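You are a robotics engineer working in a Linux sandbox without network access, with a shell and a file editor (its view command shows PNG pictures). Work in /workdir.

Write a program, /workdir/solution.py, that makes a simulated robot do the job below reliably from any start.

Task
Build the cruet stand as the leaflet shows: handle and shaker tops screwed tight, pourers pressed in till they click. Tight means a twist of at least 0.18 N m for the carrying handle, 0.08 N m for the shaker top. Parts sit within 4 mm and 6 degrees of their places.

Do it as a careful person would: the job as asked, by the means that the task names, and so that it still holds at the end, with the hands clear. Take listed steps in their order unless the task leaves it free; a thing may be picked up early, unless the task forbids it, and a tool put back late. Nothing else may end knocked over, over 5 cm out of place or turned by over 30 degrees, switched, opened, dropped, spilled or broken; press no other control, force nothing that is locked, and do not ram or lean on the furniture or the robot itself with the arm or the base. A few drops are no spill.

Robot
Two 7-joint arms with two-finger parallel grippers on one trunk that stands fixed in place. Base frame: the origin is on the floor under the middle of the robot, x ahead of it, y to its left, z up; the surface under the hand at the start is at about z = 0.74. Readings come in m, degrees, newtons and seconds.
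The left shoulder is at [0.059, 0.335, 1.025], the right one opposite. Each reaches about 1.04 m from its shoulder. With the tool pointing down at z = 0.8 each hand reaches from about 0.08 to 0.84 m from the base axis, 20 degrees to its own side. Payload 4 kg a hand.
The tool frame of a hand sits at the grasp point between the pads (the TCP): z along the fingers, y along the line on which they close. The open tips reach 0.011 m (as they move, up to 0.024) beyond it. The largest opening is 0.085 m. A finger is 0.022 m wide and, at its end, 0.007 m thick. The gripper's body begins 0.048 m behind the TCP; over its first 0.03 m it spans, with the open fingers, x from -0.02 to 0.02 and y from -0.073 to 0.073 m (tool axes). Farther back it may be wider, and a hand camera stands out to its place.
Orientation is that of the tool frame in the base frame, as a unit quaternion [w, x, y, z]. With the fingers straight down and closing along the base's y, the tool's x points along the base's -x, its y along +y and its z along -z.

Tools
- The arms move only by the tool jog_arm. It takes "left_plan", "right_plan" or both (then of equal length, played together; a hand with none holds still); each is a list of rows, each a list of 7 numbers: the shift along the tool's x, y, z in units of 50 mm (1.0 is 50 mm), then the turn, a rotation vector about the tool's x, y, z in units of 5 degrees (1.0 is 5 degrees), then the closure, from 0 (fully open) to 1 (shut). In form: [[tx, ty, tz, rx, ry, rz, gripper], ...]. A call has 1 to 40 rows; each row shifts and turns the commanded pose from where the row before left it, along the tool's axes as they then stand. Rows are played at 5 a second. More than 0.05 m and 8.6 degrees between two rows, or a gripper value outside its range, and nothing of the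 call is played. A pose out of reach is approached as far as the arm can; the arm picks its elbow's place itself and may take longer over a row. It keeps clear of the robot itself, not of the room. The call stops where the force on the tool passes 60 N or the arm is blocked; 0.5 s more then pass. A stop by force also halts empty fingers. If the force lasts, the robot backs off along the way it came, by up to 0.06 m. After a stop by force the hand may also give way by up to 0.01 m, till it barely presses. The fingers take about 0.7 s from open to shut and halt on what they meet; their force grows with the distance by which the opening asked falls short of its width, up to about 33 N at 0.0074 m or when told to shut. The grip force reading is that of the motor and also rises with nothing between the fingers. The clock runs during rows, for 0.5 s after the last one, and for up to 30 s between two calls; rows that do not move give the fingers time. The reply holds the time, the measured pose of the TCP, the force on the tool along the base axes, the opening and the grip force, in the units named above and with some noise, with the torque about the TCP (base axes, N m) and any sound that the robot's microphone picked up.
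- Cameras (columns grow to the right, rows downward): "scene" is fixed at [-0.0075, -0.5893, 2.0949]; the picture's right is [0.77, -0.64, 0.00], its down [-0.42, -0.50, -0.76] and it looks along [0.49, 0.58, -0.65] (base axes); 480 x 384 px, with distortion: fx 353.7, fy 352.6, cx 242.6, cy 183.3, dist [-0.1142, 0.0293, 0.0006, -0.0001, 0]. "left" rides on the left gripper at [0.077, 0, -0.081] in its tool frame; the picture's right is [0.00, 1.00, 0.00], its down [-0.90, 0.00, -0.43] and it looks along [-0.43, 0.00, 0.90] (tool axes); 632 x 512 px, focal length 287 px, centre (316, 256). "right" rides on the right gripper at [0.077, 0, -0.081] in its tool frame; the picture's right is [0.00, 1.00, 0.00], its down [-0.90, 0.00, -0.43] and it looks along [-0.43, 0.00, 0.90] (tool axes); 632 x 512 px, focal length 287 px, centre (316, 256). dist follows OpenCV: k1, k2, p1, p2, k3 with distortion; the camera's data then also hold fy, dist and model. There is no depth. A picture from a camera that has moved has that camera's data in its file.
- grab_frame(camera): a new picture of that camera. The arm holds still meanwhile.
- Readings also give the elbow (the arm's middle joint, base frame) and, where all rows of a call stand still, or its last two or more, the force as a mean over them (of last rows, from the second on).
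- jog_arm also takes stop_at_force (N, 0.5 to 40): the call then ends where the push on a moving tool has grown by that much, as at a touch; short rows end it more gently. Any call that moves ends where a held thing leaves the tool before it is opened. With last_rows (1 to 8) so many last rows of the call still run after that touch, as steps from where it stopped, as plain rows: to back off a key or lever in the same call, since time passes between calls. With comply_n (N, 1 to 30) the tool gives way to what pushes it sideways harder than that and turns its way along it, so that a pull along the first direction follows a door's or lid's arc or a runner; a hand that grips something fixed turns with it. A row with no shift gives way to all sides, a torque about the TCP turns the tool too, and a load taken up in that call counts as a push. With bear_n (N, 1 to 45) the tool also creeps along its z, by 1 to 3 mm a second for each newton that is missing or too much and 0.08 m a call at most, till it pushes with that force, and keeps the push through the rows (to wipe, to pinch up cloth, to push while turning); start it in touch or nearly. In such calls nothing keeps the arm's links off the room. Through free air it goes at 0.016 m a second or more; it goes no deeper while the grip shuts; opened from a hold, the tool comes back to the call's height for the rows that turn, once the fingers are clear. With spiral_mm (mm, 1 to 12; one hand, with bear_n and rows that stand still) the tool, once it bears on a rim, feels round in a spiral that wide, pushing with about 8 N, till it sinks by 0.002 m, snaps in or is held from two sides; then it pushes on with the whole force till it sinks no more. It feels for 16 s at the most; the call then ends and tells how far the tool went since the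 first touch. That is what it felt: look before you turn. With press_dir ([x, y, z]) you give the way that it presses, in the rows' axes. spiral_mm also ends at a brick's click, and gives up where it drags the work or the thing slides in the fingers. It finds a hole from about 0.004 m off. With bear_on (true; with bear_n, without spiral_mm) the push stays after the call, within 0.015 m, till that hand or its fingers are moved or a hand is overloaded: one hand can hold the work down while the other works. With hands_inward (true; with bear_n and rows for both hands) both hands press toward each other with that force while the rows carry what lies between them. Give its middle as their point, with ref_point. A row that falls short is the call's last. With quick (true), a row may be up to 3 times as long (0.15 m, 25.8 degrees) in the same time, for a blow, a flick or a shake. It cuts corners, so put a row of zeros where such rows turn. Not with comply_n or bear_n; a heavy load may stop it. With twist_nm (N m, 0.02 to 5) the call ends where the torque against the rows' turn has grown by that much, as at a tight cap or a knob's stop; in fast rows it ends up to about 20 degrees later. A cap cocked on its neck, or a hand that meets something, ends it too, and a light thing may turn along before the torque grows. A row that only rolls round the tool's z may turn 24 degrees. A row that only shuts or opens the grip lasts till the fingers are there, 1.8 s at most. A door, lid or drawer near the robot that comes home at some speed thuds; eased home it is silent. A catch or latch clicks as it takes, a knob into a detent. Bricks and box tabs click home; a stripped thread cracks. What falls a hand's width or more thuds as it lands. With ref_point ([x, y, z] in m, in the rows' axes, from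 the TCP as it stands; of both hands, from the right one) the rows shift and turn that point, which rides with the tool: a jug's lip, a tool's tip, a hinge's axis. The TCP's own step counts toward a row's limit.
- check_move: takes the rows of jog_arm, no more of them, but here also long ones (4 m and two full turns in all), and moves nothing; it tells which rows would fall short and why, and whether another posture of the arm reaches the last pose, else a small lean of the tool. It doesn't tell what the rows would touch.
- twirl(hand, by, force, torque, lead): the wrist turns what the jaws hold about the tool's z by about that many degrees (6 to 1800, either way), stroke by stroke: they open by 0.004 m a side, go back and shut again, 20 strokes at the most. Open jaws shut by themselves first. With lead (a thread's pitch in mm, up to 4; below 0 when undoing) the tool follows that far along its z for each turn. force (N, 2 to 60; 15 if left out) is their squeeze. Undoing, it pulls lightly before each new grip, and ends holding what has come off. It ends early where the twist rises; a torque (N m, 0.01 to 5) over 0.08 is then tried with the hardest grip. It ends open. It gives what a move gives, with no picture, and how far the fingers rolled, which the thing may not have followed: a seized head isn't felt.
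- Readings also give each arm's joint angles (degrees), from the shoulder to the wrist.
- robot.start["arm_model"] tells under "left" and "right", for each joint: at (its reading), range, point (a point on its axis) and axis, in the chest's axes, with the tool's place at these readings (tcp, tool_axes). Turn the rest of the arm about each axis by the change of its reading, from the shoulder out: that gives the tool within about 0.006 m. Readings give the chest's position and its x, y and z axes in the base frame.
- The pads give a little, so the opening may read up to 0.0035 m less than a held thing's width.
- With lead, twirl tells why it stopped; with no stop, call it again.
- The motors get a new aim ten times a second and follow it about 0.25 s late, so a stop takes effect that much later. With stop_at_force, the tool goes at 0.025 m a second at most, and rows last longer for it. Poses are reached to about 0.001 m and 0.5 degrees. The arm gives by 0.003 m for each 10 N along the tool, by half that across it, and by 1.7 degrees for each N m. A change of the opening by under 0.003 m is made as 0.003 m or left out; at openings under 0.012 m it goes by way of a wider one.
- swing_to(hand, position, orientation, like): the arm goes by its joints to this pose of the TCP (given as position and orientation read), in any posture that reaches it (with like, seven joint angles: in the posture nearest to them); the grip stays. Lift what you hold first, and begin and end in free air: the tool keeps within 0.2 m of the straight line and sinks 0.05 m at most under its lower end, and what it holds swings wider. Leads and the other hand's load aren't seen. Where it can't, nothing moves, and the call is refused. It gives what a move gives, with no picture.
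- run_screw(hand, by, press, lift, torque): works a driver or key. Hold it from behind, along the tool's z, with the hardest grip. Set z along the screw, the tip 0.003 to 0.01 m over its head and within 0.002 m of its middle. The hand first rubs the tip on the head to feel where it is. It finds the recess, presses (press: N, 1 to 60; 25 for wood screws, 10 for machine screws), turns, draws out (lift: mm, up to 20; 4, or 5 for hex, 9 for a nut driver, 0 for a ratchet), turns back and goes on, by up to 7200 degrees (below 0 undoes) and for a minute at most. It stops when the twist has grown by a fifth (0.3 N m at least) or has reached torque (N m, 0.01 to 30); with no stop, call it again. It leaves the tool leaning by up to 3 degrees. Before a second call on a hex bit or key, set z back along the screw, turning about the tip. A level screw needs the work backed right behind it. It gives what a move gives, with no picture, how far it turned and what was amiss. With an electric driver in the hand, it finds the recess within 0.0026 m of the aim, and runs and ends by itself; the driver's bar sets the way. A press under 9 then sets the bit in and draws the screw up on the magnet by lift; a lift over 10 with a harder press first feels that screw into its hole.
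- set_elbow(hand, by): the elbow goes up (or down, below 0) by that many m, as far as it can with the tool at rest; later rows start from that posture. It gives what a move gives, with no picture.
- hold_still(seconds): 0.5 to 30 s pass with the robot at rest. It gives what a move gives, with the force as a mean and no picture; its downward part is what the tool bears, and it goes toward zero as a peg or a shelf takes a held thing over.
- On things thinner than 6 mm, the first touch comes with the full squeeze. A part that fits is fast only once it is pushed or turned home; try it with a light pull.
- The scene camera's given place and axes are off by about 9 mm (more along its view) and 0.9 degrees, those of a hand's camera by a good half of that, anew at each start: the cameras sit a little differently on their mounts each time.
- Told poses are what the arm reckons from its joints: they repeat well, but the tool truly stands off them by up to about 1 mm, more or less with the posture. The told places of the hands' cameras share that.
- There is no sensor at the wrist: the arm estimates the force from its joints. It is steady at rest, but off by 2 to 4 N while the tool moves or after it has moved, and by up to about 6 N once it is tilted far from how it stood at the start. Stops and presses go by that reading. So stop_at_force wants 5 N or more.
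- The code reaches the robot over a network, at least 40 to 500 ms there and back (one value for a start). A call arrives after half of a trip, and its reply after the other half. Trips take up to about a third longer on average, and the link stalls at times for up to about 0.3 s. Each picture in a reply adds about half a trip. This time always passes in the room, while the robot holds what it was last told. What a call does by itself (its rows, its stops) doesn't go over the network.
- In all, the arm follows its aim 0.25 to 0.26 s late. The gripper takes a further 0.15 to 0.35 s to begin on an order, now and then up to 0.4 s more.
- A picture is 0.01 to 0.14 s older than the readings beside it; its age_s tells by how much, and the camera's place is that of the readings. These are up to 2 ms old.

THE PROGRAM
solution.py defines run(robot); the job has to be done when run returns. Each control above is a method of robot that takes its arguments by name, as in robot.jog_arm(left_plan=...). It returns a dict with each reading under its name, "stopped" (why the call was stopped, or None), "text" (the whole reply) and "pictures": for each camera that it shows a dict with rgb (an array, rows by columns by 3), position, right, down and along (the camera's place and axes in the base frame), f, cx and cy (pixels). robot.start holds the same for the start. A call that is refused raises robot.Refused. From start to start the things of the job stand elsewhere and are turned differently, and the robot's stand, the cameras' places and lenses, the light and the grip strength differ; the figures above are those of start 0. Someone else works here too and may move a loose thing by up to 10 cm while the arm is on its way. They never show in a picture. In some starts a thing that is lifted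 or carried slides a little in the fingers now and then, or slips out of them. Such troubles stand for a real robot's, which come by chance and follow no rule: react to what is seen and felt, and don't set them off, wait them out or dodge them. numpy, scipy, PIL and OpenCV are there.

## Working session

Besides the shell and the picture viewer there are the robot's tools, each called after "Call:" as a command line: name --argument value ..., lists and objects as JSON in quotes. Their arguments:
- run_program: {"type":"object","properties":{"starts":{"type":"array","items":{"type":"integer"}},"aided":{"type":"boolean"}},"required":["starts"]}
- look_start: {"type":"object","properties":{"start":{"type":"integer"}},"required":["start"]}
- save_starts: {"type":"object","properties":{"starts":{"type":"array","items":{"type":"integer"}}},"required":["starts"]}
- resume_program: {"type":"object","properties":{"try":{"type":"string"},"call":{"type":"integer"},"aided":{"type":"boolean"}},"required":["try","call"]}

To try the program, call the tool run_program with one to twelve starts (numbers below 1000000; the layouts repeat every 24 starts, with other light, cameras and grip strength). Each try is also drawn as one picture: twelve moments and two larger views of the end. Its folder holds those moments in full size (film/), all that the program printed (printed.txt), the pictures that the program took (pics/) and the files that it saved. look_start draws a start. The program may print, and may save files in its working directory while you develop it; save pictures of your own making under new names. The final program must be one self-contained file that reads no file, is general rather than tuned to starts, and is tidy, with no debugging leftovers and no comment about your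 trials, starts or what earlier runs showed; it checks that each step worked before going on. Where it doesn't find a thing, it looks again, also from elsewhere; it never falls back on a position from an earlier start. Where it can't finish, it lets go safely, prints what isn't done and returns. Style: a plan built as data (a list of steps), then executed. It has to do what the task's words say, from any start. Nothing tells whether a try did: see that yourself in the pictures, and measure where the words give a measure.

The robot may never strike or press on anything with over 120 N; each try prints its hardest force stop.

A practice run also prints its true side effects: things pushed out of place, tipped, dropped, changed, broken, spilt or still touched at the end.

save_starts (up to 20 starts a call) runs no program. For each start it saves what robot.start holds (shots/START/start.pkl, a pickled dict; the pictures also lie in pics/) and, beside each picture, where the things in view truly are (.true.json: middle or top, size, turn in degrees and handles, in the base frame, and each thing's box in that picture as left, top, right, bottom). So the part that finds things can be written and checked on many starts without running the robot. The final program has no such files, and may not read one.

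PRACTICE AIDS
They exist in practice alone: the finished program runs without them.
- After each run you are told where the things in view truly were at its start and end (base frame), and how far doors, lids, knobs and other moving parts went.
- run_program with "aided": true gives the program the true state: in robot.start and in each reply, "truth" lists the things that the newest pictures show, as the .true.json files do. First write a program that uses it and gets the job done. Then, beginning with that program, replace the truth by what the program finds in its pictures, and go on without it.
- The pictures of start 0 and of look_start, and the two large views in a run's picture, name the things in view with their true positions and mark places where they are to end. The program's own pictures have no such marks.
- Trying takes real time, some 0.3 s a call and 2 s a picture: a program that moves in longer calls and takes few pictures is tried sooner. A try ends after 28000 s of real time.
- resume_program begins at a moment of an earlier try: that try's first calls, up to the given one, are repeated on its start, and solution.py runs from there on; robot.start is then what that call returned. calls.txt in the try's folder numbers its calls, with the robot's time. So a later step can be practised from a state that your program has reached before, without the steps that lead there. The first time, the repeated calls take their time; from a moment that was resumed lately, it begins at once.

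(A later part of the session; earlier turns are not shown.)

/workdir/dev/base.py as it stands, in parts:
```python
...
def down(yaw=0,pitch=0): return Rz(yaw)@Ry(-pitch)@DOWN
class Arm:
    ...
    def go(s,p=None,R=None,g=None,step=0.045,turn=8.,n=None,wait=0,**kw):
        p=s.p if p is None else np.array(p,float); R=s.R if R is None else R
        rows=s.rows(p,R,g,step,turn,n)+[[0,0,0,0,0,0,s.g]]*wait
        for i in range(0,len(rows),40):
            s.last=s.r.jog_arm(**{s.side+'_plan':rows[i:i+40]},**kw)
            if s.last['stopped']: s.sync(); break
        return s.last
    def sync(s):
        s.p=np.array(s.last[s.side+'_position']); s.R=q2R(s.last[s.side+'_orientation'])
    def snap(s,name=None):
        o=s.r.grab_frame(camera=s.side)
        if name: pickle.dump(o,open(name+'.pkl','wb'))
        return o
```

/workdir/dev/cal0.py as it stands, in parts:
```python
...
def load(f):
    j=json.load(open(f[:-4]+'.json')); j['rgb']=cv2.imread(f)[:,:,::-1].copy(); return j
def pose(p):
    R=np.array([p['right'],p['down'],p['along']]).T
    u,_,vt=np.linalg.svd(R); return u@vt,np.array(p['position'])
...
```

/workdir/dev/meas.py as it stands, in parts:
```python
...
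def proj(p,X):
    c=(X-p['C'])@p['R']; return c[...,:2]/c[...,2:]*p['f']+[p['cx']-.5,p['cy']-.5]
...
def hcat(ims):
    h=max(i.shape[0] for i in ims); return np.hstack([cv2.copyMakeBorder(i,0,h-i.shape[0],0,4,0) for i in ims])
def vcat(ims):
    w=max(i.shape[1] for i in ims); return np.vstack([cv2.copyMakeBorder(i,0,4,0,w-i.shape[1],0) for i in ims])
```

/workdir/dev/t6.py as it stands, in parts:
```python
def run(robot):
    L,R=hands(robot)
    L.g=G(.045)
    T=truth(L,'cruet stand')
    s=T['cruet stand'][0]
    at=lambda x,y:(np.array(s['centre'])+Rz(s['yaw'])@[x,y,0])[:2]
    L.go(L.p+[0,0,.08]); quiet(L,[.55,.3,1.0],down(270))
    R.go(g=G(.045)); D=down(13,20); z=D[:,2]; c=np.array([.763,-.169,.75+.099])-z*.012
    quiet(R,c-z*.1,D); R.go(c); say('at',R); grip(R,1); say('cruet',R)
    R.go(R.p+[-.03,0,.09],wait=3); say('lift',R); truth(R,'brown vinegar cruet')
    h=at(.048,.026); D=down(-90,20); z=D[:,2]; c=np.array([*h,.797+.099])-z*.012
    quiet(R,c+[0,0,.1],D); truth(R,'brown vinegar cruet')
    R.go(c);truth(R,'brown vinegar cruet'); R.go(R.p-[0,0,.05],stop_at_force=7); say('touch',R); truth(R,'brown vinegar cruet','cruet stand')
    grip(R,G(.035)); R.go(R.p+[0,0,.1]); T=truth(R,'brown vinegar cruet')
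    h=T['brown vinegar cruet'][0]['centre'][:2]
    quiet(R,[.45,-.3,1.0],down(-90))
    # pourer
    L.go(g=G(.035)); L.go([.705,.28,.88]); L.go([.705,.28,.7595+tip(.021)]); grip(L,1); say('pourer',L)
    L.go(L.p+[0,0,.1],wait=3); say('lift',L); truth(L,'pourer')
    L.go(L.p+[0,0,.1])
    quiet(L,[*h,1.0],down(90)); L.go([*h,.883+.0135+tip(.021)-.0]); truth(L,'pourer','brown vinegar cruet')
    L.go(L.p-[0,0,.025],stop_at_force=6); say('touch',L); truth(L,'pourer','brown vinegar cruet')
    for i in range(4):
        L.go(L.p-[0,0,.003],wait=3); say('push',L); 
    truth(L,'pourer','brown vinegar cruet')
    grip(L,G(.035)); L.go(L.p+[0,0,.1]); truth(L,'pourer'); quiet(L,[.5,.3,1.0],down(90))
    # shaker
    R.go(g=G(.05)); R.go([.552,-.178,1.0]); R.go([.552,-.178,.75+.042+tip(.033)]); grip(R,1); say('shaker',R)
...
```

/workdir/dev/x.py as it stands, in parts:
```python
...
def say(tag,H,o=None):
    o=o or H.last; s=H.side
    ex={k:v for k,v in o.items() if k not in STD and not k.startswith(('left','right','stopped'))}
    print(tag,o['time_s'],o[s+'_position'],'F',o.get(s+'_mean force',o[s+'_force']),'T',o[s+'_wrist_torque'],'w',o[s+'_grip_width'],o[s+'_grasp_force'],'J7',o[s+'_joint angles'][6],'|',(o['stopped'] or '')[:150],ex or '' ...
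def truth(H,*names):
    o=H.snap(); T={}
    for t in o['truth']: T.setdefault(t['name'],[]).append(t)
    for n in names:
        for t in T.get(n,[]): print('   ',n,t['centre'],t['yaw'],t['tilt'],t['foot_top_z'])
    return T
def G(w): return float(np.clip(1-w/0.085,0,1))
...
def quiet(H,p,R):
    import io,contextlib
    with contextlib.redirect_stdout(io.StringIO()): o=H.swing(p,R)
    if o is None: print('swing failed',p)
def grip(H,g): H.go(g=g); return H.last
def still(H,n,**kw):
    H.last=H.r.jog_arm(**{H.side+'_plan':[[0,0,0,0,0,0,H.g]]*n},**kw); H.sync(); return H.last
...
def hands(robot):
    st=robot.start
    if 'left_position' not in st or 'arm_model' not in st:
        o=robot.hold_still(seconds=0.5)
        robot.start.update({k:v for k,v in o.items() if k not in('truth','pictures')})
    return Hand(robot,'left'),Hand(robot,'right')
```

Call:
resume_program --try "009_start23" --call 57 --aided true

```text
start 23: the program ran to its end; ended at 365 s after 63 calls; force stops 0; side effects: cruet salt is still touched; cruet top1 is still touched; picture: runs/010_start23/film.png
truly, at the start (base frame, m): cruet stand middle [0.675, 0.067, 0.774], turned 180.0 degrees; holed rail middle [0.595, 0.28, 0.774], turned -90.0 degrees; green oil cruet middle [0.844, -0.266, 0.762], turned 93.0 degrees; brown vinegar cruet middle [0.763, -0.169, 0.806], turned -40.0 degrees; white salt shaker middle [0.552, -0.178, 0.783], turned 68.0 degrees; black pepper shaker middle [0.687, -0.143, 0.783], turned -136.0 degrees; blue toothpick pot middle [0.65, -0.2, 0.783], turned -90.0 degrees; carrying handle middle [0.705, 0.22, 0.821], turned -90.0 degrees; pourer middle [0.73, 0.165, 0.75], turned 66.0 degrees; pourer middle [0.705, 0.28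, 0.772], turned -90.0 degrees; shaker top middle [0.604, -0.188, 0.758], turned -18.0 degrees; shaker top middle [0.575, -0.24, 0.758], turned -90.0 degrees; white cruet board middle [0.65, -0.2, 0.745], turned -90.0 degrees; red drying board middle [0.65, 0.28, 0.756], turned -90.0 degrees
truly, at the end (base frame, m): cruet stand middle [0.394, 0.005, 0.774], turned 168.0 degrees; holed rail middle [0.395, 0.006, 0.788], turned 168.0 degrees; green oil cruet middle [0.844, -0.266, 0.762], turned 93.0 degrees; brown vinegar cruet middle [0.55, -0.004, 0.762], turned -85.0 degrees; white salt shaker middle [0.466, 0.05, 0.826], turned 70.0 degrees; black pepper shaker middle [0.687, -0.143, 0.783], turned -136.0 degrees; blue toothpick pot middle [0.65, -0.2, 0.783], turned -90.0 degrees; carrying handle middle [0.389, -0.02, 0.855], turned 79.0 degrees; pourer middle [0.73, 0.165, 0.75], turned 66.0 degrees; pourer middle [0.656, -0.027, 0.75], turned -147.0 degrees; shaker top middle [0.604, -0.188, 0.758], turned -18.0 degrees; shaker top middle [0.466, 0.054, 0.864], turned -90.0 degrees; red drying board middle [0.649, 0.28, 0.756], turned -90.0 degrees; white cruet board middle [0.65, -0.2, 0.745], turned -90.0 degrees; cake box middle [0.63, 0.263, 0.566], turned 0.0 degrees; cruet stand leaflet middle [0.914, 0.11, 0.873], turned -91.0 degrees
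truly, parts that move: cake box back wall turns from 90 (shut) to 0 (open) degrees: -0 at the start, -0 to -0 on the way, -0 at the end
, -0.0039, 0.896] F [-0.5, -1.6, -0.2] T [0.16, -0.1, -0.02] w 0.0208 33.5 J7 54.1 |  
    pourer [0.73, 0.165, 0.75] 66.0 90 [0.738, 0.763]
    pourer [0.549, -0.006, 0.884] 90.0 0 [0.858, 0.91]
    brown vinegar cruet [0.55, -0.004, 0.762] -85.0 92 [0.73, 0.794]
push 320.5 [0.5499, -0.0041, 0.8931] F [0.73, -1.43, -0.95] T [0.29, 0.16, 0.04] w 0.0208 33.2 J7 54.1 |  
push 321.9 [0.55, -0.0041, 0.89] F [-0.44, -0.69, -0.93] T [0.07, -0.06, -0.03] w 0.0208 34.1 J7 54.1 |  
push 323.4 [0.5498, -0.0043, 0.8871] F [-0.73, -0.98, -0.02] T [0.18, -0.07, 0.05] w 0.0208 33.9 J7 54.0 |  
push 324.8 [0.5501, -0.0043, 0.8841] F [-1.03, -0.63, -0.94] T [0.08, -0.18, -0.04] w 0.0208 34.1 J7 54.0 |  
    pourer [0.73, 0.165, 0.75] 66.0 90 [0.738, 0.763]
    pourer [0.549, -0.007, 0.872] 90.0 0 [0.846, 0.898]
    brown vinegar cruet [0.55, -0.004, 0.762] -85.0 92 [0.73, 0.794]
    pourer [0.73, 0.165, 0.75] 66.0 90 [0.738, 0.763]
    pourer [0.656, -0.027, 0.75] -147.0 90 [0.736, 0.765]
shaker 338.3 [0.5518, -0.1779, 0.8153] F [-0.88, -0.6, -0.42] T [0.08, -0.15, 0.08] w 0.0323 33.3 J7 70.7 |  
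lift 340.4 [0.5518, -0.1783, 0.996] F [-1.05, 0.7, -0.8] T [0.06, -0.3, -0.06] w 0.0323 33.9 J7 71.0 |  
    white salt shaker [0.466, 0.048, 0.831] 69.0 0 [0.797, 0.864]
touch 345.5 [0.4656, 0.048, 0.8572] F [-1.2, 0.2, -0.4] T [0.01, -0.12, -0.09] w 0.0323 33.7 J7 43.5 | stopped in row 1 (right hand): the force on the tool changed by as much as was asked; the commanded pose now lies on the row's line, as far along as t 
    white salt shaker [0.465, 0.048, 0.825] 69.0 0 [0.792, 0.859]
    cruet stand [0.394, 0.005, 0.774] 168.0 0 [0.74, 0.808]
    white salt shaker [0.465, 0.048, 0.825] 69.0 0 [0.792, 0.858]
cap 356.1 [0.576, -0.239, 0.7778] F [-0.5, 0.74, -1.81] T [-0.12, 0.02, -0.12] w 0.0304 33.6 J7 77.8 |  
    shaker top [0.604, -0.188, 0.758] -18.0 0 [0.75, 0.767]
    shaker top [0.575, -0.239, 0.981] -90.0 0 [0.973, 0.99]
    shaker top [0.604, -0.188, 0.758] -18.0 0 [0.75, 0.767]
    shaker top [0.466, 0.053, 0.864] -90.0 5 [0.854, 0.873]
touch 364.7 [0.4662, 0.0537, 0.8718] F [-0.9, 0.2, 1.7] T [0.17, -0.23, -0.03] w 0.0301 33.4 J7 43.8 | stopped in row 1 (right hand): the force on the tool changed by as much as was asked; the commanded pose now lies on the row's line, as far along as t 
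    shaker top [0.604, -0.188, 0.758] -18.0 0 [0.75, 0.767]
    shaker top [0.466, 0.054, 0.864] -90.0 5 [0.854, 0.874]
    white salt shaker [0.466, 0.05, 0.826] 70.0 5 [0.791, 0.86]
```

```bash
cd /workdir; cut -c1-200 runs/010*/printed.txt | head -22
```

```text
    cruet stand [0.413, 0.017, 0.774] 179.0 0 [0.74, 0.808]
at 277.5 [0.7589, -0.1695, 0.8598] F [-1.4, 0.7, -0.5] T [0.08, -0.4, 0.09] w 0.0451 0.1 J7 162.3 |  
cruet 279.2 [0.7585, -0.1697, 0.8609] F [-1.06, 0.72, 0.51] T [0.03, -0.23, 0.13] w 0.0216 33.9 J7 162.3 |  
lift 281.1 [0.7288, -0.1701, 0.9504] F [-0.97, 0.37, -1.18] T [0.02, -0.18, -0.12] w 0.0216 34.0 J7 163.1 |  
    brown vinegar cruet [0.733, -0.168, 0.896] -40.0 0 [0.839, 0.952]
    brown vinegar cruet [0.367, -0.025, 0.957] -152.0 30 [0.893, 1.021]
    brown vinegar cruet [0.371, -0.027, 0.878] -156.0 36 [0.814, 0.941]
touch 291.6 [0.3741, -0.003, 0.9266] F [2.7, 0.4, -1.0] T [0.15, -0.22, 0.22] w 0.0211 33.4 J7 31.9 | stopped in row 1 (right hand): the force on the tool changed by as much as was asked; the commande
    brown vinegar cruet [0.374, -0.028, 0.878] -157.0 36 [0.814, 0.942]
    cruet stand [0.383, 0.005, 0.797] 166.0 19 [0.738, 0.856]
    brown vinegar cruet [0.55, -0.004, 0.762] -86.0 91 [0.73, 0.794]
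pourer 304.1 [0.7043, 0.2788, 0.7836] F [-1.31, -2.29, -0.32] T [0.21, -0.09, 0.04] w 0.0208 34.7 J7 -92.6 |  
lift 306.0 [0.7046, 0.2787, 0.884] F [-0.63, -2.58, 0.8] T [0.38, -0.02, 0.02] w 0.0208 33.6 J7 -93.4 |  
    pourer [0.73, 0.165, 0.75] 66.0 90 [0.738, 0.763]
    pourer [0.704, 0.28, 0.872] -90.0 0 [0.846, 0.898]
    pourer [0.73, 0.165, 0.75] 66.0 90 [0.738, 0.763]
    pourer [0.549, -0.006, 0.91] 90.0 0 [0.883, 0.936]
    brown vinegar cruet [0.55, -0.004, 0.762] -85.0 92 [0.73, 0.794]
touch 318.8 [0.5499, -0.0039, 0.896] F [-0.5, -1.6, -0.2] T [0.16, -0.1, -0.02] w 0.0208 33.5 J7 54.1 |  
    pourer [0.73, 0.165, 0.75] 66.0 90 [0.738, 0.763]
    pourer [0.549, -0.006, 0.884] 90.0 0 [0.858, 0.91]
    brown vinegar cruet [0.55, -0.004, 0.762] -85.0 92 [0.73, 0.794]
```

```bash
cd /workdir; python3 - <<'E'
s=open('dev/t6.py').read()
s=s.replace("say('lift',R); truth(R,'brown vinegar cruet')","say('lift',R); R.go([.62,-.2,1.08]); truth(R,'brown vinegar cruet')")
s=s.replace("quiet(R,c+[0,0,.1],D);","quiet(R,c+[0,0,.19],D);")
s=s.replace("; truth(L,'pourer')\n    L.go(L.p+[0,0,.1])","\n    L.go(L.p+[-.05,0,.12])")
open('dev/t6.py','w').write(s)
s=open('dev/x.py').read()
s=s.replace("(o['stopped'] or '')[:150]","(o['stopped'] or '').split('): ')[-1][:70]")
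s=s.replace("for t in T.get(n,[]): print","for t in T.get(n,[]):\n            if t['centre'][0]<.53: print")
open('dev/x.py','w').write(s)
E
cat dev/base.py dev/kin.py dev/x.py dev/t6.py > solution.py
```

```text
(no output)
```

Call:
resume_program --try "009_start23" --call 57 --aided true

```text
start 23: the program ran to its end; ended at 370 s after 63 calls; force stops 0; side effects: cruet top1 is still touched; picture: runs/011_start23/film.png
truly, at the start (base frame, m): cruet stand middle [0.675, 0.067, 0.774], turned 180.0 degrees; holed rail middle [0.595, 0.28, 0.774], turned -90.0 degrees; green oil cruet middle [0.844, -0.266, 0.762], turned 93.0 degrees; brown vinegar cruet middle [0.763, -0.169, 0.806], turned -40.0 degrees; white salt shaker middle [0.552, -0.178, 0.783], turned 68.0 degrees; black pepper shaker middle [0.687, -0.143, 0.783], turned -136.0 degrees; blue toothpick pot middle [0.65, -0.2, 0.783], turned -90.0 degrees; carrying handle middle [0.705, 0.22, 0.821], turned -90.0 degrees; pourer middle [0.73, 0.165, 0.75], turned 66.0 degrees; pourer middle [0.705, 0.28, 0.772], turned -90.0 degrees; shaker top middle [0.604, -0.188, 0.758], turned -18.0 degrees; shaker top middle [0.575, -0.24, 0.758], turned -90.0 degrees; white cruet board middle [0.65, -0.2, 0.745], turned -90.0 degrees; red drying board middle [0.65, 0.28, 0.756], turned -90.0 degrees
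truly, at the end (base frame, m): cruet stand middle [0.413, 0.017, 0.774], turned 179.0 degrees; holed rail middle [0.413, 0.017, 0.788], turned 179.0 degrees; green oil cruet middle [0.844, -0.266, 0.762], turned 93.0 degrees; brown vinegar cruet middle [0.364, -0.007, 0.812], turned -144.0 degrees; white salt shaker middle [0.465, 0.049, 0.789], turned 68.0 degrees; black pepper shaker middle [0.687, -0.143, 0.783], turned -136.0 degrees; blue toothpick pot middle [0.65, -0.2, 0.783], turned -90.0 degrees; carrying handle middle [0.412, -0.009, 0.855], turned 89.0 degrees; pourer middle [0.73, 0.165, 0.75], turned 66.0 degrees; pourer middle [0.296, 0.141, 0.75], turned 27.0 degrees; shaker top middle [0.604, -0.188, 0.758], turned -18.0 degrees; shaker top middle [0.465, 0.049, 0.828], turned -90.0 degrees; red drying board middle [0.649, 0.28, 0.756], turned -90.0 degrees; white cruet board middle [0.65, -0.2, 0.745], turned -90.0 degrees; cake box middle [0.63, 0.263, 0.566], turned 0.0 degrees; cruet stand leaflet middle [0.914, 0.11, 0.873], turned -91.0 degrees
truly, parts that move: cake box back wall turns from 90 (shut) to 0 (open) degrees: -0 at the start, -0 to -0 on the way, -0 at the end
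et stand [0.413, 0.017, 0.774] 179.0 0 [0.74, 0.808]
    brown vinegar cruet [0.364, -0.007, 0.812] -144.0 0 [0.756, 0.868]
pourer 307.3 [0.7047, 0.2786, 0.7839] F [-0.6, -1.86, -0.32] T [0.25, 0.01, -0.07] w 0.0208 34.0 J7 -92.6 |  
lift 309.2 [0.705, 0.2787, 0.8843] F [-1.43, -1.03, -0.39] T [0.31, -0.31, -0.17] w 0.0208 33.2 J7 -93.4 |  
    pourer [0.363, -0.009, 0.909] 90.0 0 [0.883, 0.935]
    brown vinegar cruet [0.364, -0.007, 0.812] -144.0 0 [0.756, 0.868]
touch 321.2 [0.3636, -0.0072, 0.9059] F [-0.8, 0.5, 0.1] T [0.11, 0.02, -0.05] w 0.0208 33.4 J7 40.4 | the force on the tool changed by as much as was asked; the commanded p 
    pourer [0.363, -0.009, 0.894] 90.0 0 [0.868, 0.92]
    brown vinegar cruet [0.364, -0.007, 0.812] -144.0 0 [0.756, 0.868]
push 323.0 [0.3639, -0.0076, 0.9059] F [-1.61, 1.16, 5.59] T [0.15, 0.03, -0.07] w 0.0208 34.6 J7 40.5 |  
push 324.4 [0.3642, -0.0081, 0.9059] F [-2.8, 2.02, 11.34] T [-0.11, 0.1, -0.04] w 0.0208 33.3 J7 40.5 |  
push 325.9 [0.3644, -0.0083, 0.9058] F [-3.75, 2.54, 16.27] T [-0.12, -0.1, -0.09] w 0.0208 33.7 J7 40.8 |  
push 327.3 [0.3657, -0.0089, 0.9054] F [-4.57, 2.8, 21.54] T [-0.16, -0.13, -0.13] w 0.0211 33.9 J7 40.9 |  
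    pourer [0.365, -0.011, 0.894] 90.0 1 [0.868, 0.921]
    brown vinegar cruet [0.365, -0.008, 0.812] -144.0 1 [0.756, 0.869]
    pourer [0.296, 0.141, 0.75] 27.0 90 [0.736, 0.765]
shaker 342.0 [0.5522, -0.1783, 0.815] F [-0.43, -0.47, -0.35] T [0.19, -0.19, -0.16] w 0.0323 33.8 J7 72.3 |  
lift 344.0 [0.552, -0.1778, 0.9954] F [-0.69, -0.12, -0.1] T [0.13, -0.34, 0.02] w 0.0323 33.7 J7 72.0 |  
    white salt shaker [0.465, 0.049, 0.83] 68.0 0 [0.797, 0.864]
touch 350.5 [0.4649, 0.0489, 0.8208] F [-1.3, 1.0, -1.0] T [-0.32, -0.28, 0.13] w 0.0323 33.9 J7 45.2 | the force on the tool changed by as much as was asked; the commanded p 
    white salt shaker [0.465, 0.049, 0.789] 68.0 0 [0.756, 0.822]
    cruet stand [0.413, 0.017, 0.774] 179.0 0 [0.74, 0.808]
    white salt shaker [0.465, 0.049, 0.789] 68.0 0 [0.756, 0.822]
cap 360.7 [0.575, -0.2405, 0.7765] F [-0.63, 0.7, -0.63] T [0.09, -0.19, 0.2] w 0.0304 33.3 J7 79.4 |  
    shaker top [0.465, 0.049, 0.836] -90.0 0 [0.827, 0.844]
touch 369.4 [0.4651, 0.0488, 0.8445] F [0.5, 0.0, -0.6] T [-0.02, 0.08, 0.03] w 0.0304 33.9 J7 44.5 | the force on the tool changed by as much as was asked; the commanded p 
    shaker top [0.465, 0.049, 0.828] -90.0 0 [0.819, 0.836]
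    white salt shaker [0.465, 0.049, 0.789] 68.0 0 [0.756, 0.823]
```

```bash
cd /workdir; cut -c1-200 runs/011*/printed.txt | head -14
```

```text
    cruet stand [0.413, 0.017, 0.774] 179.0 0 [0.74, 0.808]
at 277.3 [0.7597, -0.1699, 0.8616] F [-1.2, 0.4, 0.4] T [0.05, -0.25, 0.07] w 0.0451 0.1 J7 162.6 |  
cruet 278.8 [0.7592, -0.17, 0.8611] F [-0.66, 0.57, 1.08] T [-0.04, -0.28, 0.0] w 0.0216 33.8 J7 162.4 |  
lift 280.7 [0.7286, -0.1698, 0.9507] F [-1.71, -0.14, -1.81] T [0.03, -0.21, -0.01] w 0.0216 33.7 J7 163.2 |  
    brown vinegar cruet [0.364, -0.008, 1.042] -142.0 1 [0.986, 1.098]
    brown vinegar cruet [0.364, -0.008, 0.853] -142.0 1 [0.796, 0.909]
touch 293.6 [0.364, -0.004, 0.896] F [-2.4, 0.2, 0.8] T [-0.1, -0.28, 0.08] w 0.0216 34.0 J7 32.2 | the force on the tool changed by as much as was asked; the commanded p 
    brown vinegar cruet [0.364, -0.008, 0.841] -142.0 1 [0.785, 0.897]
    cruet stand [0.413, 0.017, 0.774] 179.0 0 [0.74, 0.808]
    brown vinegar cruet [0.364, -0.007, 0.812] -144.0 0 [0.756, 0.868]
pourer 307.3 [0.7047, 0.2786, 0.7839] F [-0.6, -1.86, -0.32] T [0.25, 0.01, -0.07] w 0.0208 34.0 J7 -92.6 |  
lift 309.2 [0.705, 0.2787, 0.8843] F [-1.43, -1.03, -0.39] T [0.31, -0.31, -0.17] w 0.0208 33.2 J7 -93.4 |  
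    pourer [0.363, -0.009, 0.909] 90.0 0 [0.883, 0.935]
    brown vinegar cruet [0.364, -0.007, 0.812] -144.0 0 [0.756, 0.868]
```

```bash
cd /workdir; tail -1 runs/011*/calls.txt; cat > dev/t7.py <<'E'
def roll(H,deg,n,**kw):
    H.last=H.r.jog_arm(**{H.side+'_plan':[[0,0,0,0,0,deg/n/5,H.g]]*n},**kw); H.sync(); return H.last
def run(robot):
    L,R=hands(robot); R.g=1
    still(R,3); say('start',R)
    for i,kw in enumerate([{},{},{},dict(bear_n=5),dict(bear_n=10),dict(bear_n=20),dict(bear_n=20),dict(bear_n=20),dict(bear_n=20),dict(bear_n=20)]):
        roll(R,60,5,twist_nm=.1,**kw); say(f'roll{kw}',R); truth(R,'shaker top','white salt shaker')
        grip(R,G(.04)); roll(R,-60,3); grip(R,1)
    print(R.last['text'][-200:])
E
cat dev/base.py dev/kin.py dev/x.py dev/t7.py > solution.py
```

```text
120 369.5 s grab_frame
```

Call:
resume_program --try "011_start23" --call 119 --aided true

```text
start 23: the program ran to its end; ended at 431 s after 51 calls; force stops 0; side effects: cruet rail is still touched; picture: runs/012_start23/film.png
truly, at the start (base frame, m): cruet stand middle [0.675, 0.067, 0.774], turned 180.0 degrees; holed rail middle [0.595, 0.28, 0.774], turned -90.0 degrees; green oil cruet middle [0.844, -0.266, 0.762], turned 93.0 degrees; brown vinegar cruet middle [0.763, -0.169, 0.806], turned -40.0 degrees; white salt shaker middle [0.552, -0.178, 0.783], turned 68.0 degrees; black pepper shaker middle [0.687, -0.143, 0.783], turned -136.0 degrees; blue toothpick pot middle [0.65, -0.2, 0.783], turned -90.0 degrees; carrying handle middle [0.705, 0.22, 0.821], turned -90.0 degrees; pourer middle [0.73, 0.165, 0.75], turned 66.0 degrees; pourer middle [0.705, 0.28, 0.772], turned -90.0 degrees; shaker top middle [0.604, -0.188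, 0.758], turned -18.0 degrees; shaker top middle [0.575, -0.24, 0.758], turned -90.0 degrees; white cruet board middle [0.65, -0.2, 0.745], turned -90.0 degrees; red drying board middle [0.65, 0.28, 0.756], turned -90.0 degrees
truly, at the end (base frame, m): cruet stand middle [0.422, -0.03, 0.774], turned -156.0 degrees; holed rail middle [0.422, -0.029, 0.788], turned -157.0 degrees; green oil cruet middle [0.844, -0.266, 0.762], turned 93.0 degrees; brown vinegar cruet middle [0.39, -0.072, 0.812], turned -118.0 degrees; white salt shaker middle [0.458, 0.021, 0.789], turned -82.0 degrees; black pepper shaker middle [0.687, -0.143, 0.783], turned -136.0 degrees; blue toothpick pot middle [0.65, -0.2, 0.783], turned -90.0 degrees; carrying handle middle [0.432, -0.053, 0.855], turned 125.0 degrees; pourer middle [0.73, 0.165, 0.75], turned 66.0 degrees; pourer middle [0.296, 0.141, 0.75], turned 27.0 degrees; shaker top middle [0.458, 0.021, 0.827], turned -13.0 degrees; red drying board middle [0.649, 0.28, 0.756], turned -90.0 degrees; white cruet board middle [0.65, -0.2, 0.745], turned -90.0 degrees; cake box middle [0.63, 0.263, 0.566], turned 0.0 degrees; cruet stand leaflet middle [0.914, 0.11, 0.873], turned -91.0 degrees; cake box back wall middle [0.63, 0.379, 0.566], turned to -0.0 degrees (shut 90.0, open 0.0)
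truly, parts that move: cake box back wall turns from 90 (shut) to 0 (open) degrees: -0 at the start, -0 to -0 on the way, -0 at the end
 T [-0.17, -0.35, -0.06] w 0.0304 33.3 J7 -14.9 |  
    shaker top [0.466, 0.051, 0.828] 119.0 1 [0.819, 0.836]
    white salt shaker [0.466, 0.05, 0.789] -76.0 1 [0.756, 0.823]
roll{'bear_n': 5} 389.6 [0.4653, 0.0487, 0.8441] F [-0.6, 1.0, -0.3] T [-0.04, 0.04, 0.15] w 0.0304 33.4 J7 31.1 | the torque grew by the amount asked; the commanded pose is now the mea 
    shaker top [0.465, 0.049, 0.828] 110.0 0 [0.819, 0.836]
    white salt shaker [0.466, 0.049, 0.789] -75.0 0 [0.756, 0.823]
roll{'bear_n': 10} 395.6 [0.4671, 0.0487, 0.8435] F [-0.1, -0.1, -0.3] T [-0.04, -0.04, 0.02] w 0.0304 34.3 J7 70.9 | the torque grew by the amount asked; the commanded pose is now the mea 
    shaker top [0.467, 0.049, 0.828] 93.0 0 [0.819, 0.836]
    white salt shaker [0.467, 0.048, 0.789] -73.0 0 [0.756, 0.823]
roll{'bear_n': 20} 401.8 [0.4682, 0.0492, 0.8423] F [0.3, 0.7, -0.7] T [-0.06, 0.08, 0.13] w 0.0304 33.5 J7 99.2 | the torque grew by the amount asked; the commanded pose is now the mea 
    shaker top [0.467, 0.049, 0.827] 64.0 1 [0.819, 0.836]
    white salt shaker [0.467, 0.049, 0.789] -70.0 1 [0.756, 0.823]
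roll{'bear_n': 20} 408.8 [0.4692, 0.0502, 0.8377] F [-2.2, -2.1, 16.6] T [-0.12, -0.08, 0.09] w 0.0304 34.2 J7 97.9 |  
    shaker top [0.467, 0.05, 0.827] 4.0 1 [0.818, 0.836]
    white salt shaker [0.467, 0.05, 0.789] -73.0 1 [0.756, 0.823]
roll{'bear_n': 20} 415.3 [0.4695, 0.0491, 0.8163] F [-0.8, 0.2, -1.3] T [0.02, -0.11, 0.13] w 0.0 26.5 J7 136.0 | the torque grew by the amount asked; the commanded pose is now the mea 
    shaker top [0.45, 0.029, 0.827] 31.0 0 [0.818, 0.835]
    white salt shaker [0.45, 0.029, 0.789] -46.0 0 [0.756, 0.822]
roll{'bear_n': 20} 421.5 [0.4701, 0.0491, 0.8163] F [-1.6, 0.1, -1.0] T [-0.11, -0.07, 0.03] w 0.0 25.5 J7 168.1 | the torque grew by the amount asked; the commanded pose is now the mea 
    shaker top [0.457, 0.023, 0.827] 16.0 0 [0.818, 0.835]
    white salt shaker [0.457, 0.023, 0.789] -59.0 0 [0.756, 0.822]
roll{'bear_n': 20} 427.1 [0.4731, 0.0467, 0.8163] F [0.0, 1.0, 0.5] T [-0.12, -0.03, 0.03] w 0.0 26.9 J7 168.6 | the torque grew by the amount asked; the commanded pose is now the mea 
    shaker top [0.458, 0.022, 0.827] -13.0 0 [0.818, 0.835]
    white salt shaker [0.458, 0.022, 0.789] -82.0 0 [0.756, 0.822]
t_elbow: [0.474, -0.254, 1.042]
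right joints allow a turn about the tool's z of: [350.0, 0.0]
chest position: [-0.0001, -0.0002, 1.0249]
chest axes: [[1.0, 0.0, 0.0], [0.0, 1.0, 0.0], [0.0, 0.0, 1.0]]
```

```bash
cd /workdir; cut -c1-200 runs/012*/printed.txt | head -18
```

```text
start 370.6 [0.465, 0.0489, 0.8447] F [0.58, -0.05, -0.73] T [-0.02, 0.08, 0.03] w 0.0304 34.2 J7 44.5 |  
roll{} 372.3 [0.4652, 0.0488, 0.8447] F [-0.1, -0.5, -2.2] T [0.18, -0.2, 0.04] w 0.0304 33.9 J7 -6.5 |  
    shaker top [0.464, 0.049, 0.828] -150.0 0 [0.819, 0.836]
    white salt shaker [0.464, 0.049, 0.789] 10.0 0 [0.756, 0.823]
roll{} 378.2 [0.4652, 0.0493, 0.8445] F [-0.4, 1.2, -1.4] T [-0.14, -0.08, 0.24] w 0.0304 33.8 J7 1.4 | the torque grew by the amount asked; the commanded pose is now the mea 
    shaker top [0.465, 0.05, 0.828] 179.0 1 [0.819, 0.836]
    white salt shaker [0.465, 0.05, 0.789] -20.0 0 [0.756, 0.823]
roll{} 383.9 [0.4659, 0.0499, 0.8447] F [-1.7, 0.7, -1.2] T [-0.17, -0.35, -0.06] w 0.0304 33.3 J7 -14.9 |  
    shaker top [0.466, 0.051, 0.828] 119.0 1 [0.819, 0.836]
    white salt shaker [0.466, 0.05, 0.789] -76.0 1 [0.756, 0.823]
roll{'bear_n': 5} 389.6 [0.4653, 0.0487, 0.8441] F [-0.6, 1.0, -0.3] T [-0.04, 0.04, 0.15] w 0.0304 33.4 J7 31.1 | the torque grew by the amount asked; the commanded pose is now the mea 
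    shaker top [0.465, 0.049, 0.828] 110.0 0 [0.819, 0.836]
    white salt shaker [0.466, 0.049, 0.789] -75.0 0 [0.756, 0.823]
roll{'bear_n': 10} 395.6 [0.4671, 0.0487, 0.8435] F [-0.1, -0.1, -0.3] T [-0.04, -0.04, 0.02] w 0.0304 34.3 J7 70.9 | the torque grew by the amount asked; the commanded pose is now the mea 
    shaker top [0.467, 0.049, 0.828] 93.0 0 [0.819, 0.836]
    white salt shaker [0.467, 0.048, 0.789] -73.0 0 [0.756, 0.823]
roll{'bear_n': 20} 401.8 [0.4682, 0.0492, 0.8423] F [0.3, 0.7, -0.7] T [-0.06, 0.08, 0.13] w 0.0304 33.5 J7 99.2 | the torque grew by the amount asked; the commanded pose is now the mea 
    shaker top [0.467, 0.049, 0.827] 64.0 1 [0.819, 0.836]
```

```bash
cd /workdir; cat > dev/t7.py <<'E'
def roll(H,deg,n,pre=0,post=0,**kw):
    z=[[0,0,0,0,0,0,H.g]]
    H.last=H.r.jog_arm(**{H.side+'_plan':z*pre+[[0,0,0,0,0,deg/n/5,H.g]]*n+z*post},**kw); H.sync(); return H.last
def run(robot):
    L,R=hands(robot); R.g=1
    for k in range(4):
        a=[roll(L,15,1,post=k//2*3)['left_wrist_torque'][2] for i in range(5)]
        b=roll(L,-75,4)['left_wrist_torque'][2]
        print('air',a,b)
    p0=R.p.copy(); R0=down(-80)
    grip(R,G(.04)); R.go(p0,R0)
    for i in range(16):
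        grip(R,1)
        o=roll(R,65,5,pre=3,post=2,bear_n=10)
        T={t['name']:t for t in R.snap()['truth'] if t['centre'][0]<.53}
        c,s=T['shaker top'],T['white salt shaker']
        print(i,o['right_position'],o.get('right_mean force',o['right_force'])[2],o['right_wrist_torque'][2],o['right_grip_width'],'cap',c['yaw'],c['foot_top_z'],c['tilt'],'shaker',s['yaw'],o['stopped'] or '',[k for k in o if 'sound' in k or 'heard' in k])
        grip(R,G(.04)); R.go(p0-[0,0,.0003*i],R0,turn=8)
E
cat dev/base.py dev/kin.py dev/x.py dev/t7.py > solution.py
```

```text
(no output)
```

Call:
resume_program --try "011_start23" --call 119 --aided true

```text
start 23: the program ran to its end; ended at 548 s after 106 calls; force stops 0; side effects: none; picture: runs/013_start23/film.png
truly, at the start (base frame, m): cruet stand middle [0.675, 0.067, 0.774], turned 180.0 degrees; holed rail middle [0.595, 0.28, 0.774], turned -90.0 degrees; green oil cruet middle [0.844, -0.266, 0.762], turned 93.0 degrees; brown vinegar cruet middle [0.763, -0.169, 0.806], turned -40.0 degrees; white salt shaker middle [0.552, -0.178, 0.783], turned 68.0 degrees; black pepper shaker middle [0.687, -0.143, 0.783], turned -136.0 degrees; blue toothpick pot middle [0.65, -0.2, 0.783], turned -90.0 degrees; carrying handle middle [0.705, 0.22, 0.821], turned -90.0 degrees; pourer middle [0.73, 0.165, 0.75], turned 66.0 degrees; pourer middle [0.705, 0.28, 0.772], turned -90.0 degrees; shaker top middle [0.604, -0.188, 0.758], turned -18.0 degrees; shaker top middle [0.575, -0.24, 0.758], turned -90.0 degrees; white cruet board middle [0.65, -0.2, 0.745], turned -90.0 degrees; red drying board middle [0.65, 0.28, 0.756], turned -90.0 degrees
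truly, at the end (base frame, m): cruet stand middle [0.413, 0.017, 0.774], turned 179.0 degrees; holed rail middle [0.413, 0.017, 0.788], turned 179.0 degrees; green oil cruet middle [0.844, -0.266, 0.762], turned 93.0 degrees; brown vinegar cruet middle [0.364, -0.007, 0.812], turned -144.0 degrees; white salt shaker middle [0.465, 0.048, 0.789], turned 175.0 degrees; black pepper shaker middle [0.687, -0.143, 0.783], turned -136.0 degrees; blue toothpick pot middle [0.65, -0.2, 0.783], turned -90.0 degrees; carrying handle middle [0.412, -0.009, 0.855], turned 90.0 degrees; pourer middle [0.73, 0.165, 0.75], turned 66.0 degrees; pourer middle [0.296, 0.141, 0.75], turned 27.0 degrees; shaker top middle [0.465, 0.048, 0.825], turned -43.0 degrees; red drying board middle [0.649, 0.28, 0.756], turned -90.0 degrees; white cruet board middle [0.65, -0.2, 0.745], turned -90.0 degrees; cake box middle [0.63, 0.263, 0.566], turned 0.0 degrees; cruet stand leaflet middle [0.914, 0.11, 0.873], turned -91.0 degrees
air [0.03, -0.01, -0.1, -0.08, -0.2] -0.11
air [-0.14, -0.04, -0.11, -0.05, -0.13] -0.05
air [-0.04, -0.01, -0.05, 0.04, -0.03] 0.0
air [-0.08, -0.12, -0.13, 0.04, -0.01] -0.13
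0 [0.4663, 0.049, 0.844] 9.91 -0.04 0.0296 cap -156.0 [0.819, 0.836] 1 shaker 67.0  []
1 [0.4657, 0.0492, 0.8373] 10.2 0.0 0.0296 cap 139.0 [0.818, 0.836] 1 shaker 66.0  []
2 [0.465, 0.049, 0.8371] 10.6 0.07 0.0301 cap 74.0 [0.818, 0.835] 1 shaker 65.0  []
3 [0.4654, 0.0487, 0.8365] 10.54 0.02 0.0301 cap 10.0 [0.817, 0.835] 1 shaker 63.0  []
4 [0.4651, 0.05, 0.8357] 9.5 0.02 0.0304 cap -56.0 [0.817, 0.834] 0 shaker 29.0  []
5 [0.4629, 0.0488, 0.836] 9.38 0.02 0.0301 cap -121.0 [0.817, 0.834] 1 shaker -8.0  []
6 [0.4648, 0.0481, 0.8361] 10.63 0.19 0.0301 cap 174.0 [0.817, 0.834] 0 shaker -61.0  []
7 [0.4642, 0.0489, 0.8361] 10.37 0.21 0.0296 cap 109.0 [0.817, 0.834] 0 shaker -105.0  []
8 [0.4654, 0.0485, 0.8361] 9.75 -0.06 0.0296 cap 45.0 [0.816, 0.833] 0 shaker -128.0  []
9 [0.4656, 0.0486, 0.8356] 9.56 0.16 0.0301 cap -20.0 [0.816, 0.833] 0 shaker -175.0  []
10 [0.4665, 0.0494, 0.8352] 10.3 -0.1 0.0304 cap -84.0 [0.816, 0.833] 0 shaker 120.0  []
11 [0.4647, 0.049, 0.8354] 10.69 0.11 0.0301 cap -150.0 [0.816, 0.833] 0 shaker 57.0  []
12 [0.4636, 0.0487, 0.8354] 9.5 0.16 0.0301 cap 146.0 [0.816, 0.833] 0 shaker 4.0  []
13 [0.4658, 0.0488, 0.8355] 10.81 0.19 0.0301 cap 81.0 [0.816, 0.833] 0 shaker -61.0  []
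14 [0.4662, 0.049, 0.8356] 10.79 0.11 0.0301 cap 16.0 [0.816, 0.833] 0 shaker -126.0  []
15 [0.4641, 0.0486, 0.8323] 11.24 0.2 0.0323 cap -45.0 [0.816, 0.835] 3 shaker 174.0  []
```

```bash
cd /workdir; cat > /tmp/m.py <<'E'
import sys; sys.path.insert(0,'/workdir/dev')
from meas import *
L,R=pickle.load(open('/tmp/v006.pkl','rb'))
def tip(w): return 0.011+np.sqrt(0.0575**2-(w/2-0.0057)**2)-0.044
def show(p,w,x0,x1,k=5):
    Rc,C=pose(p)
    al=np.array([-.4305,0,.9026]);M=np.array([[0,1,0],np.cross(al,[0,1,0]),al]).T
    Rt=Rc@M.T; t=C-Rt@[.0767,0,-.0826]
    im=p['rgb'][280:420,x0:x1,::-1];im=(255*(im/255.)**.6).astype(np.uint8)
    im=cv2.resize(im,None,fx=k,fy=k,interpolation=cv2.INTER_CUBIC)
    for s in(-1,1):
        for x in(-.011,.011):
            for y in(w/2,w/2+.007):
                for z in(tip(w),tip(w)-.0375):
                    u=(proj(p,t+Rt@[x,s*y,z])-[x0,280]+.5)*k
                    cv2.circle(im,(int(u[0]),int(u[1])),2,(0,255,0),-1)
    return im
a=hcat([show(R[46],.0852,110,240,4),show(R[46],.0852,390,520,4),show(R[88],0,260,370,4)])
b=hcat([show(L[30],.0852,130,260,4),show(L[30],.0852,410,540,4),show(R[85],.03,230,400,4)])
cv2.imwrite('/workdir/v/b.png',vcat([a,b]))
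E
python3 /tmp/m.py
```

```text
(no output)
```

View /workdir/v/b.png

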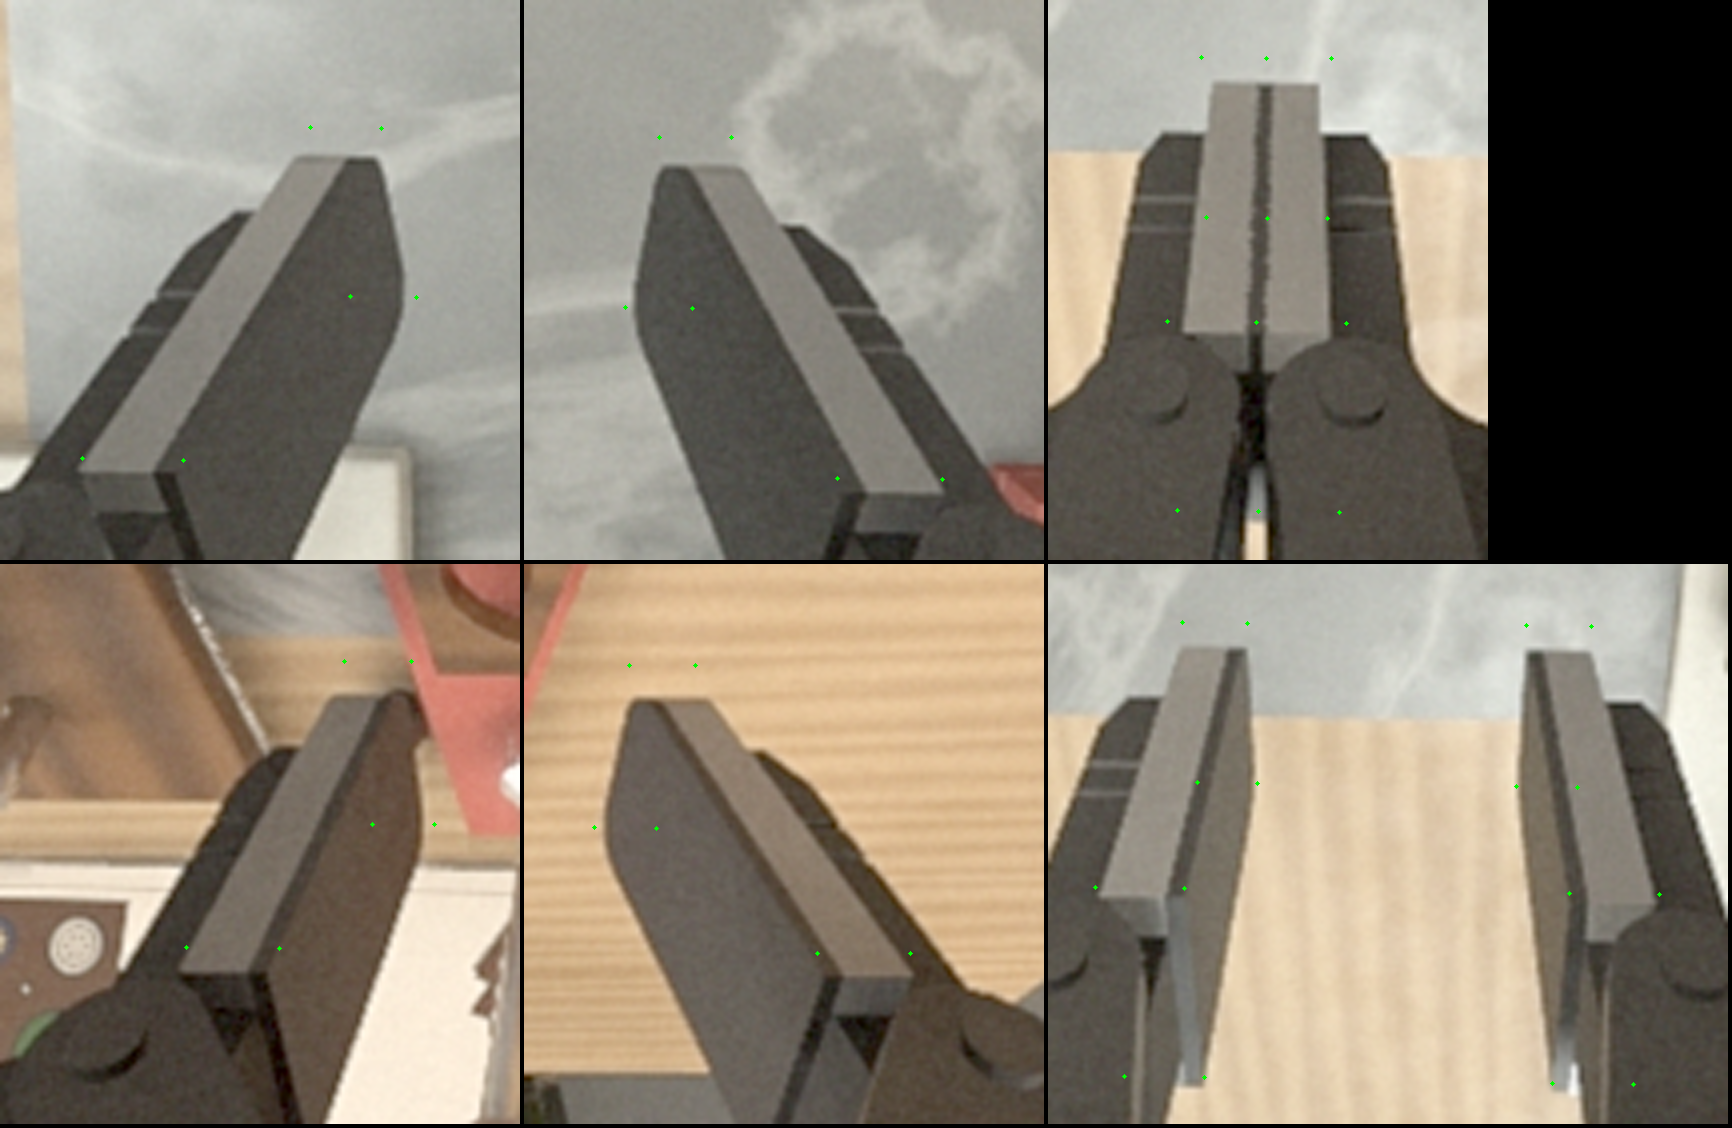

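```bash
cd /workdir; cat > dev/t8.py <<'E'
import time
VIEWS=[(0.48,0.30,1.02,10,0),(0.63,0.28,1.02,15,10),(0.65,0.33,1.0,90,0),(0.60,0.12,1.0,90,0),(0.44,0.06,0.98,170,0),(0.62,0.45,1.0,275,0)]
def run(robot):
    L,R=hands(robot); D=[]; t=time.time(); tp=0
    truth0=list(robot.start['truth'])
    quiet(R,[.42,-.42,1.05],down(-30))
    for H,s in((L,1),(R,-1)):
        for x,y,z,yaw,pitch in VIEWS:
            quiet(H,[x,s*y,z],down(s*yaw,pitch)); t1=time.time(); o=H.snap(); tp+=time.time()-t1
            p=o['pictures'][H.side]; truth0+=o['truth']
            D.append(dict(side=H.side,pic={k:v for k,v in p.items() if k!='rgb'},read={k:v for k,v in H.last.items() if k.startswith(H.side)}))
    th={(t['name'],tuple(t['centre'])):t for t in truth0}
    pickle.dump(dict(views=D,truth=list(th.values())),open('survey.pkl','wb'))
    print('wall',round(time.time()-t),round(tp),'sim',R.last['time_s'],round(t%10000))
E
cat dev/base.py dev/kin.py dev/x.py dev/t8.py > solution.py
```

```text
(no output)
```

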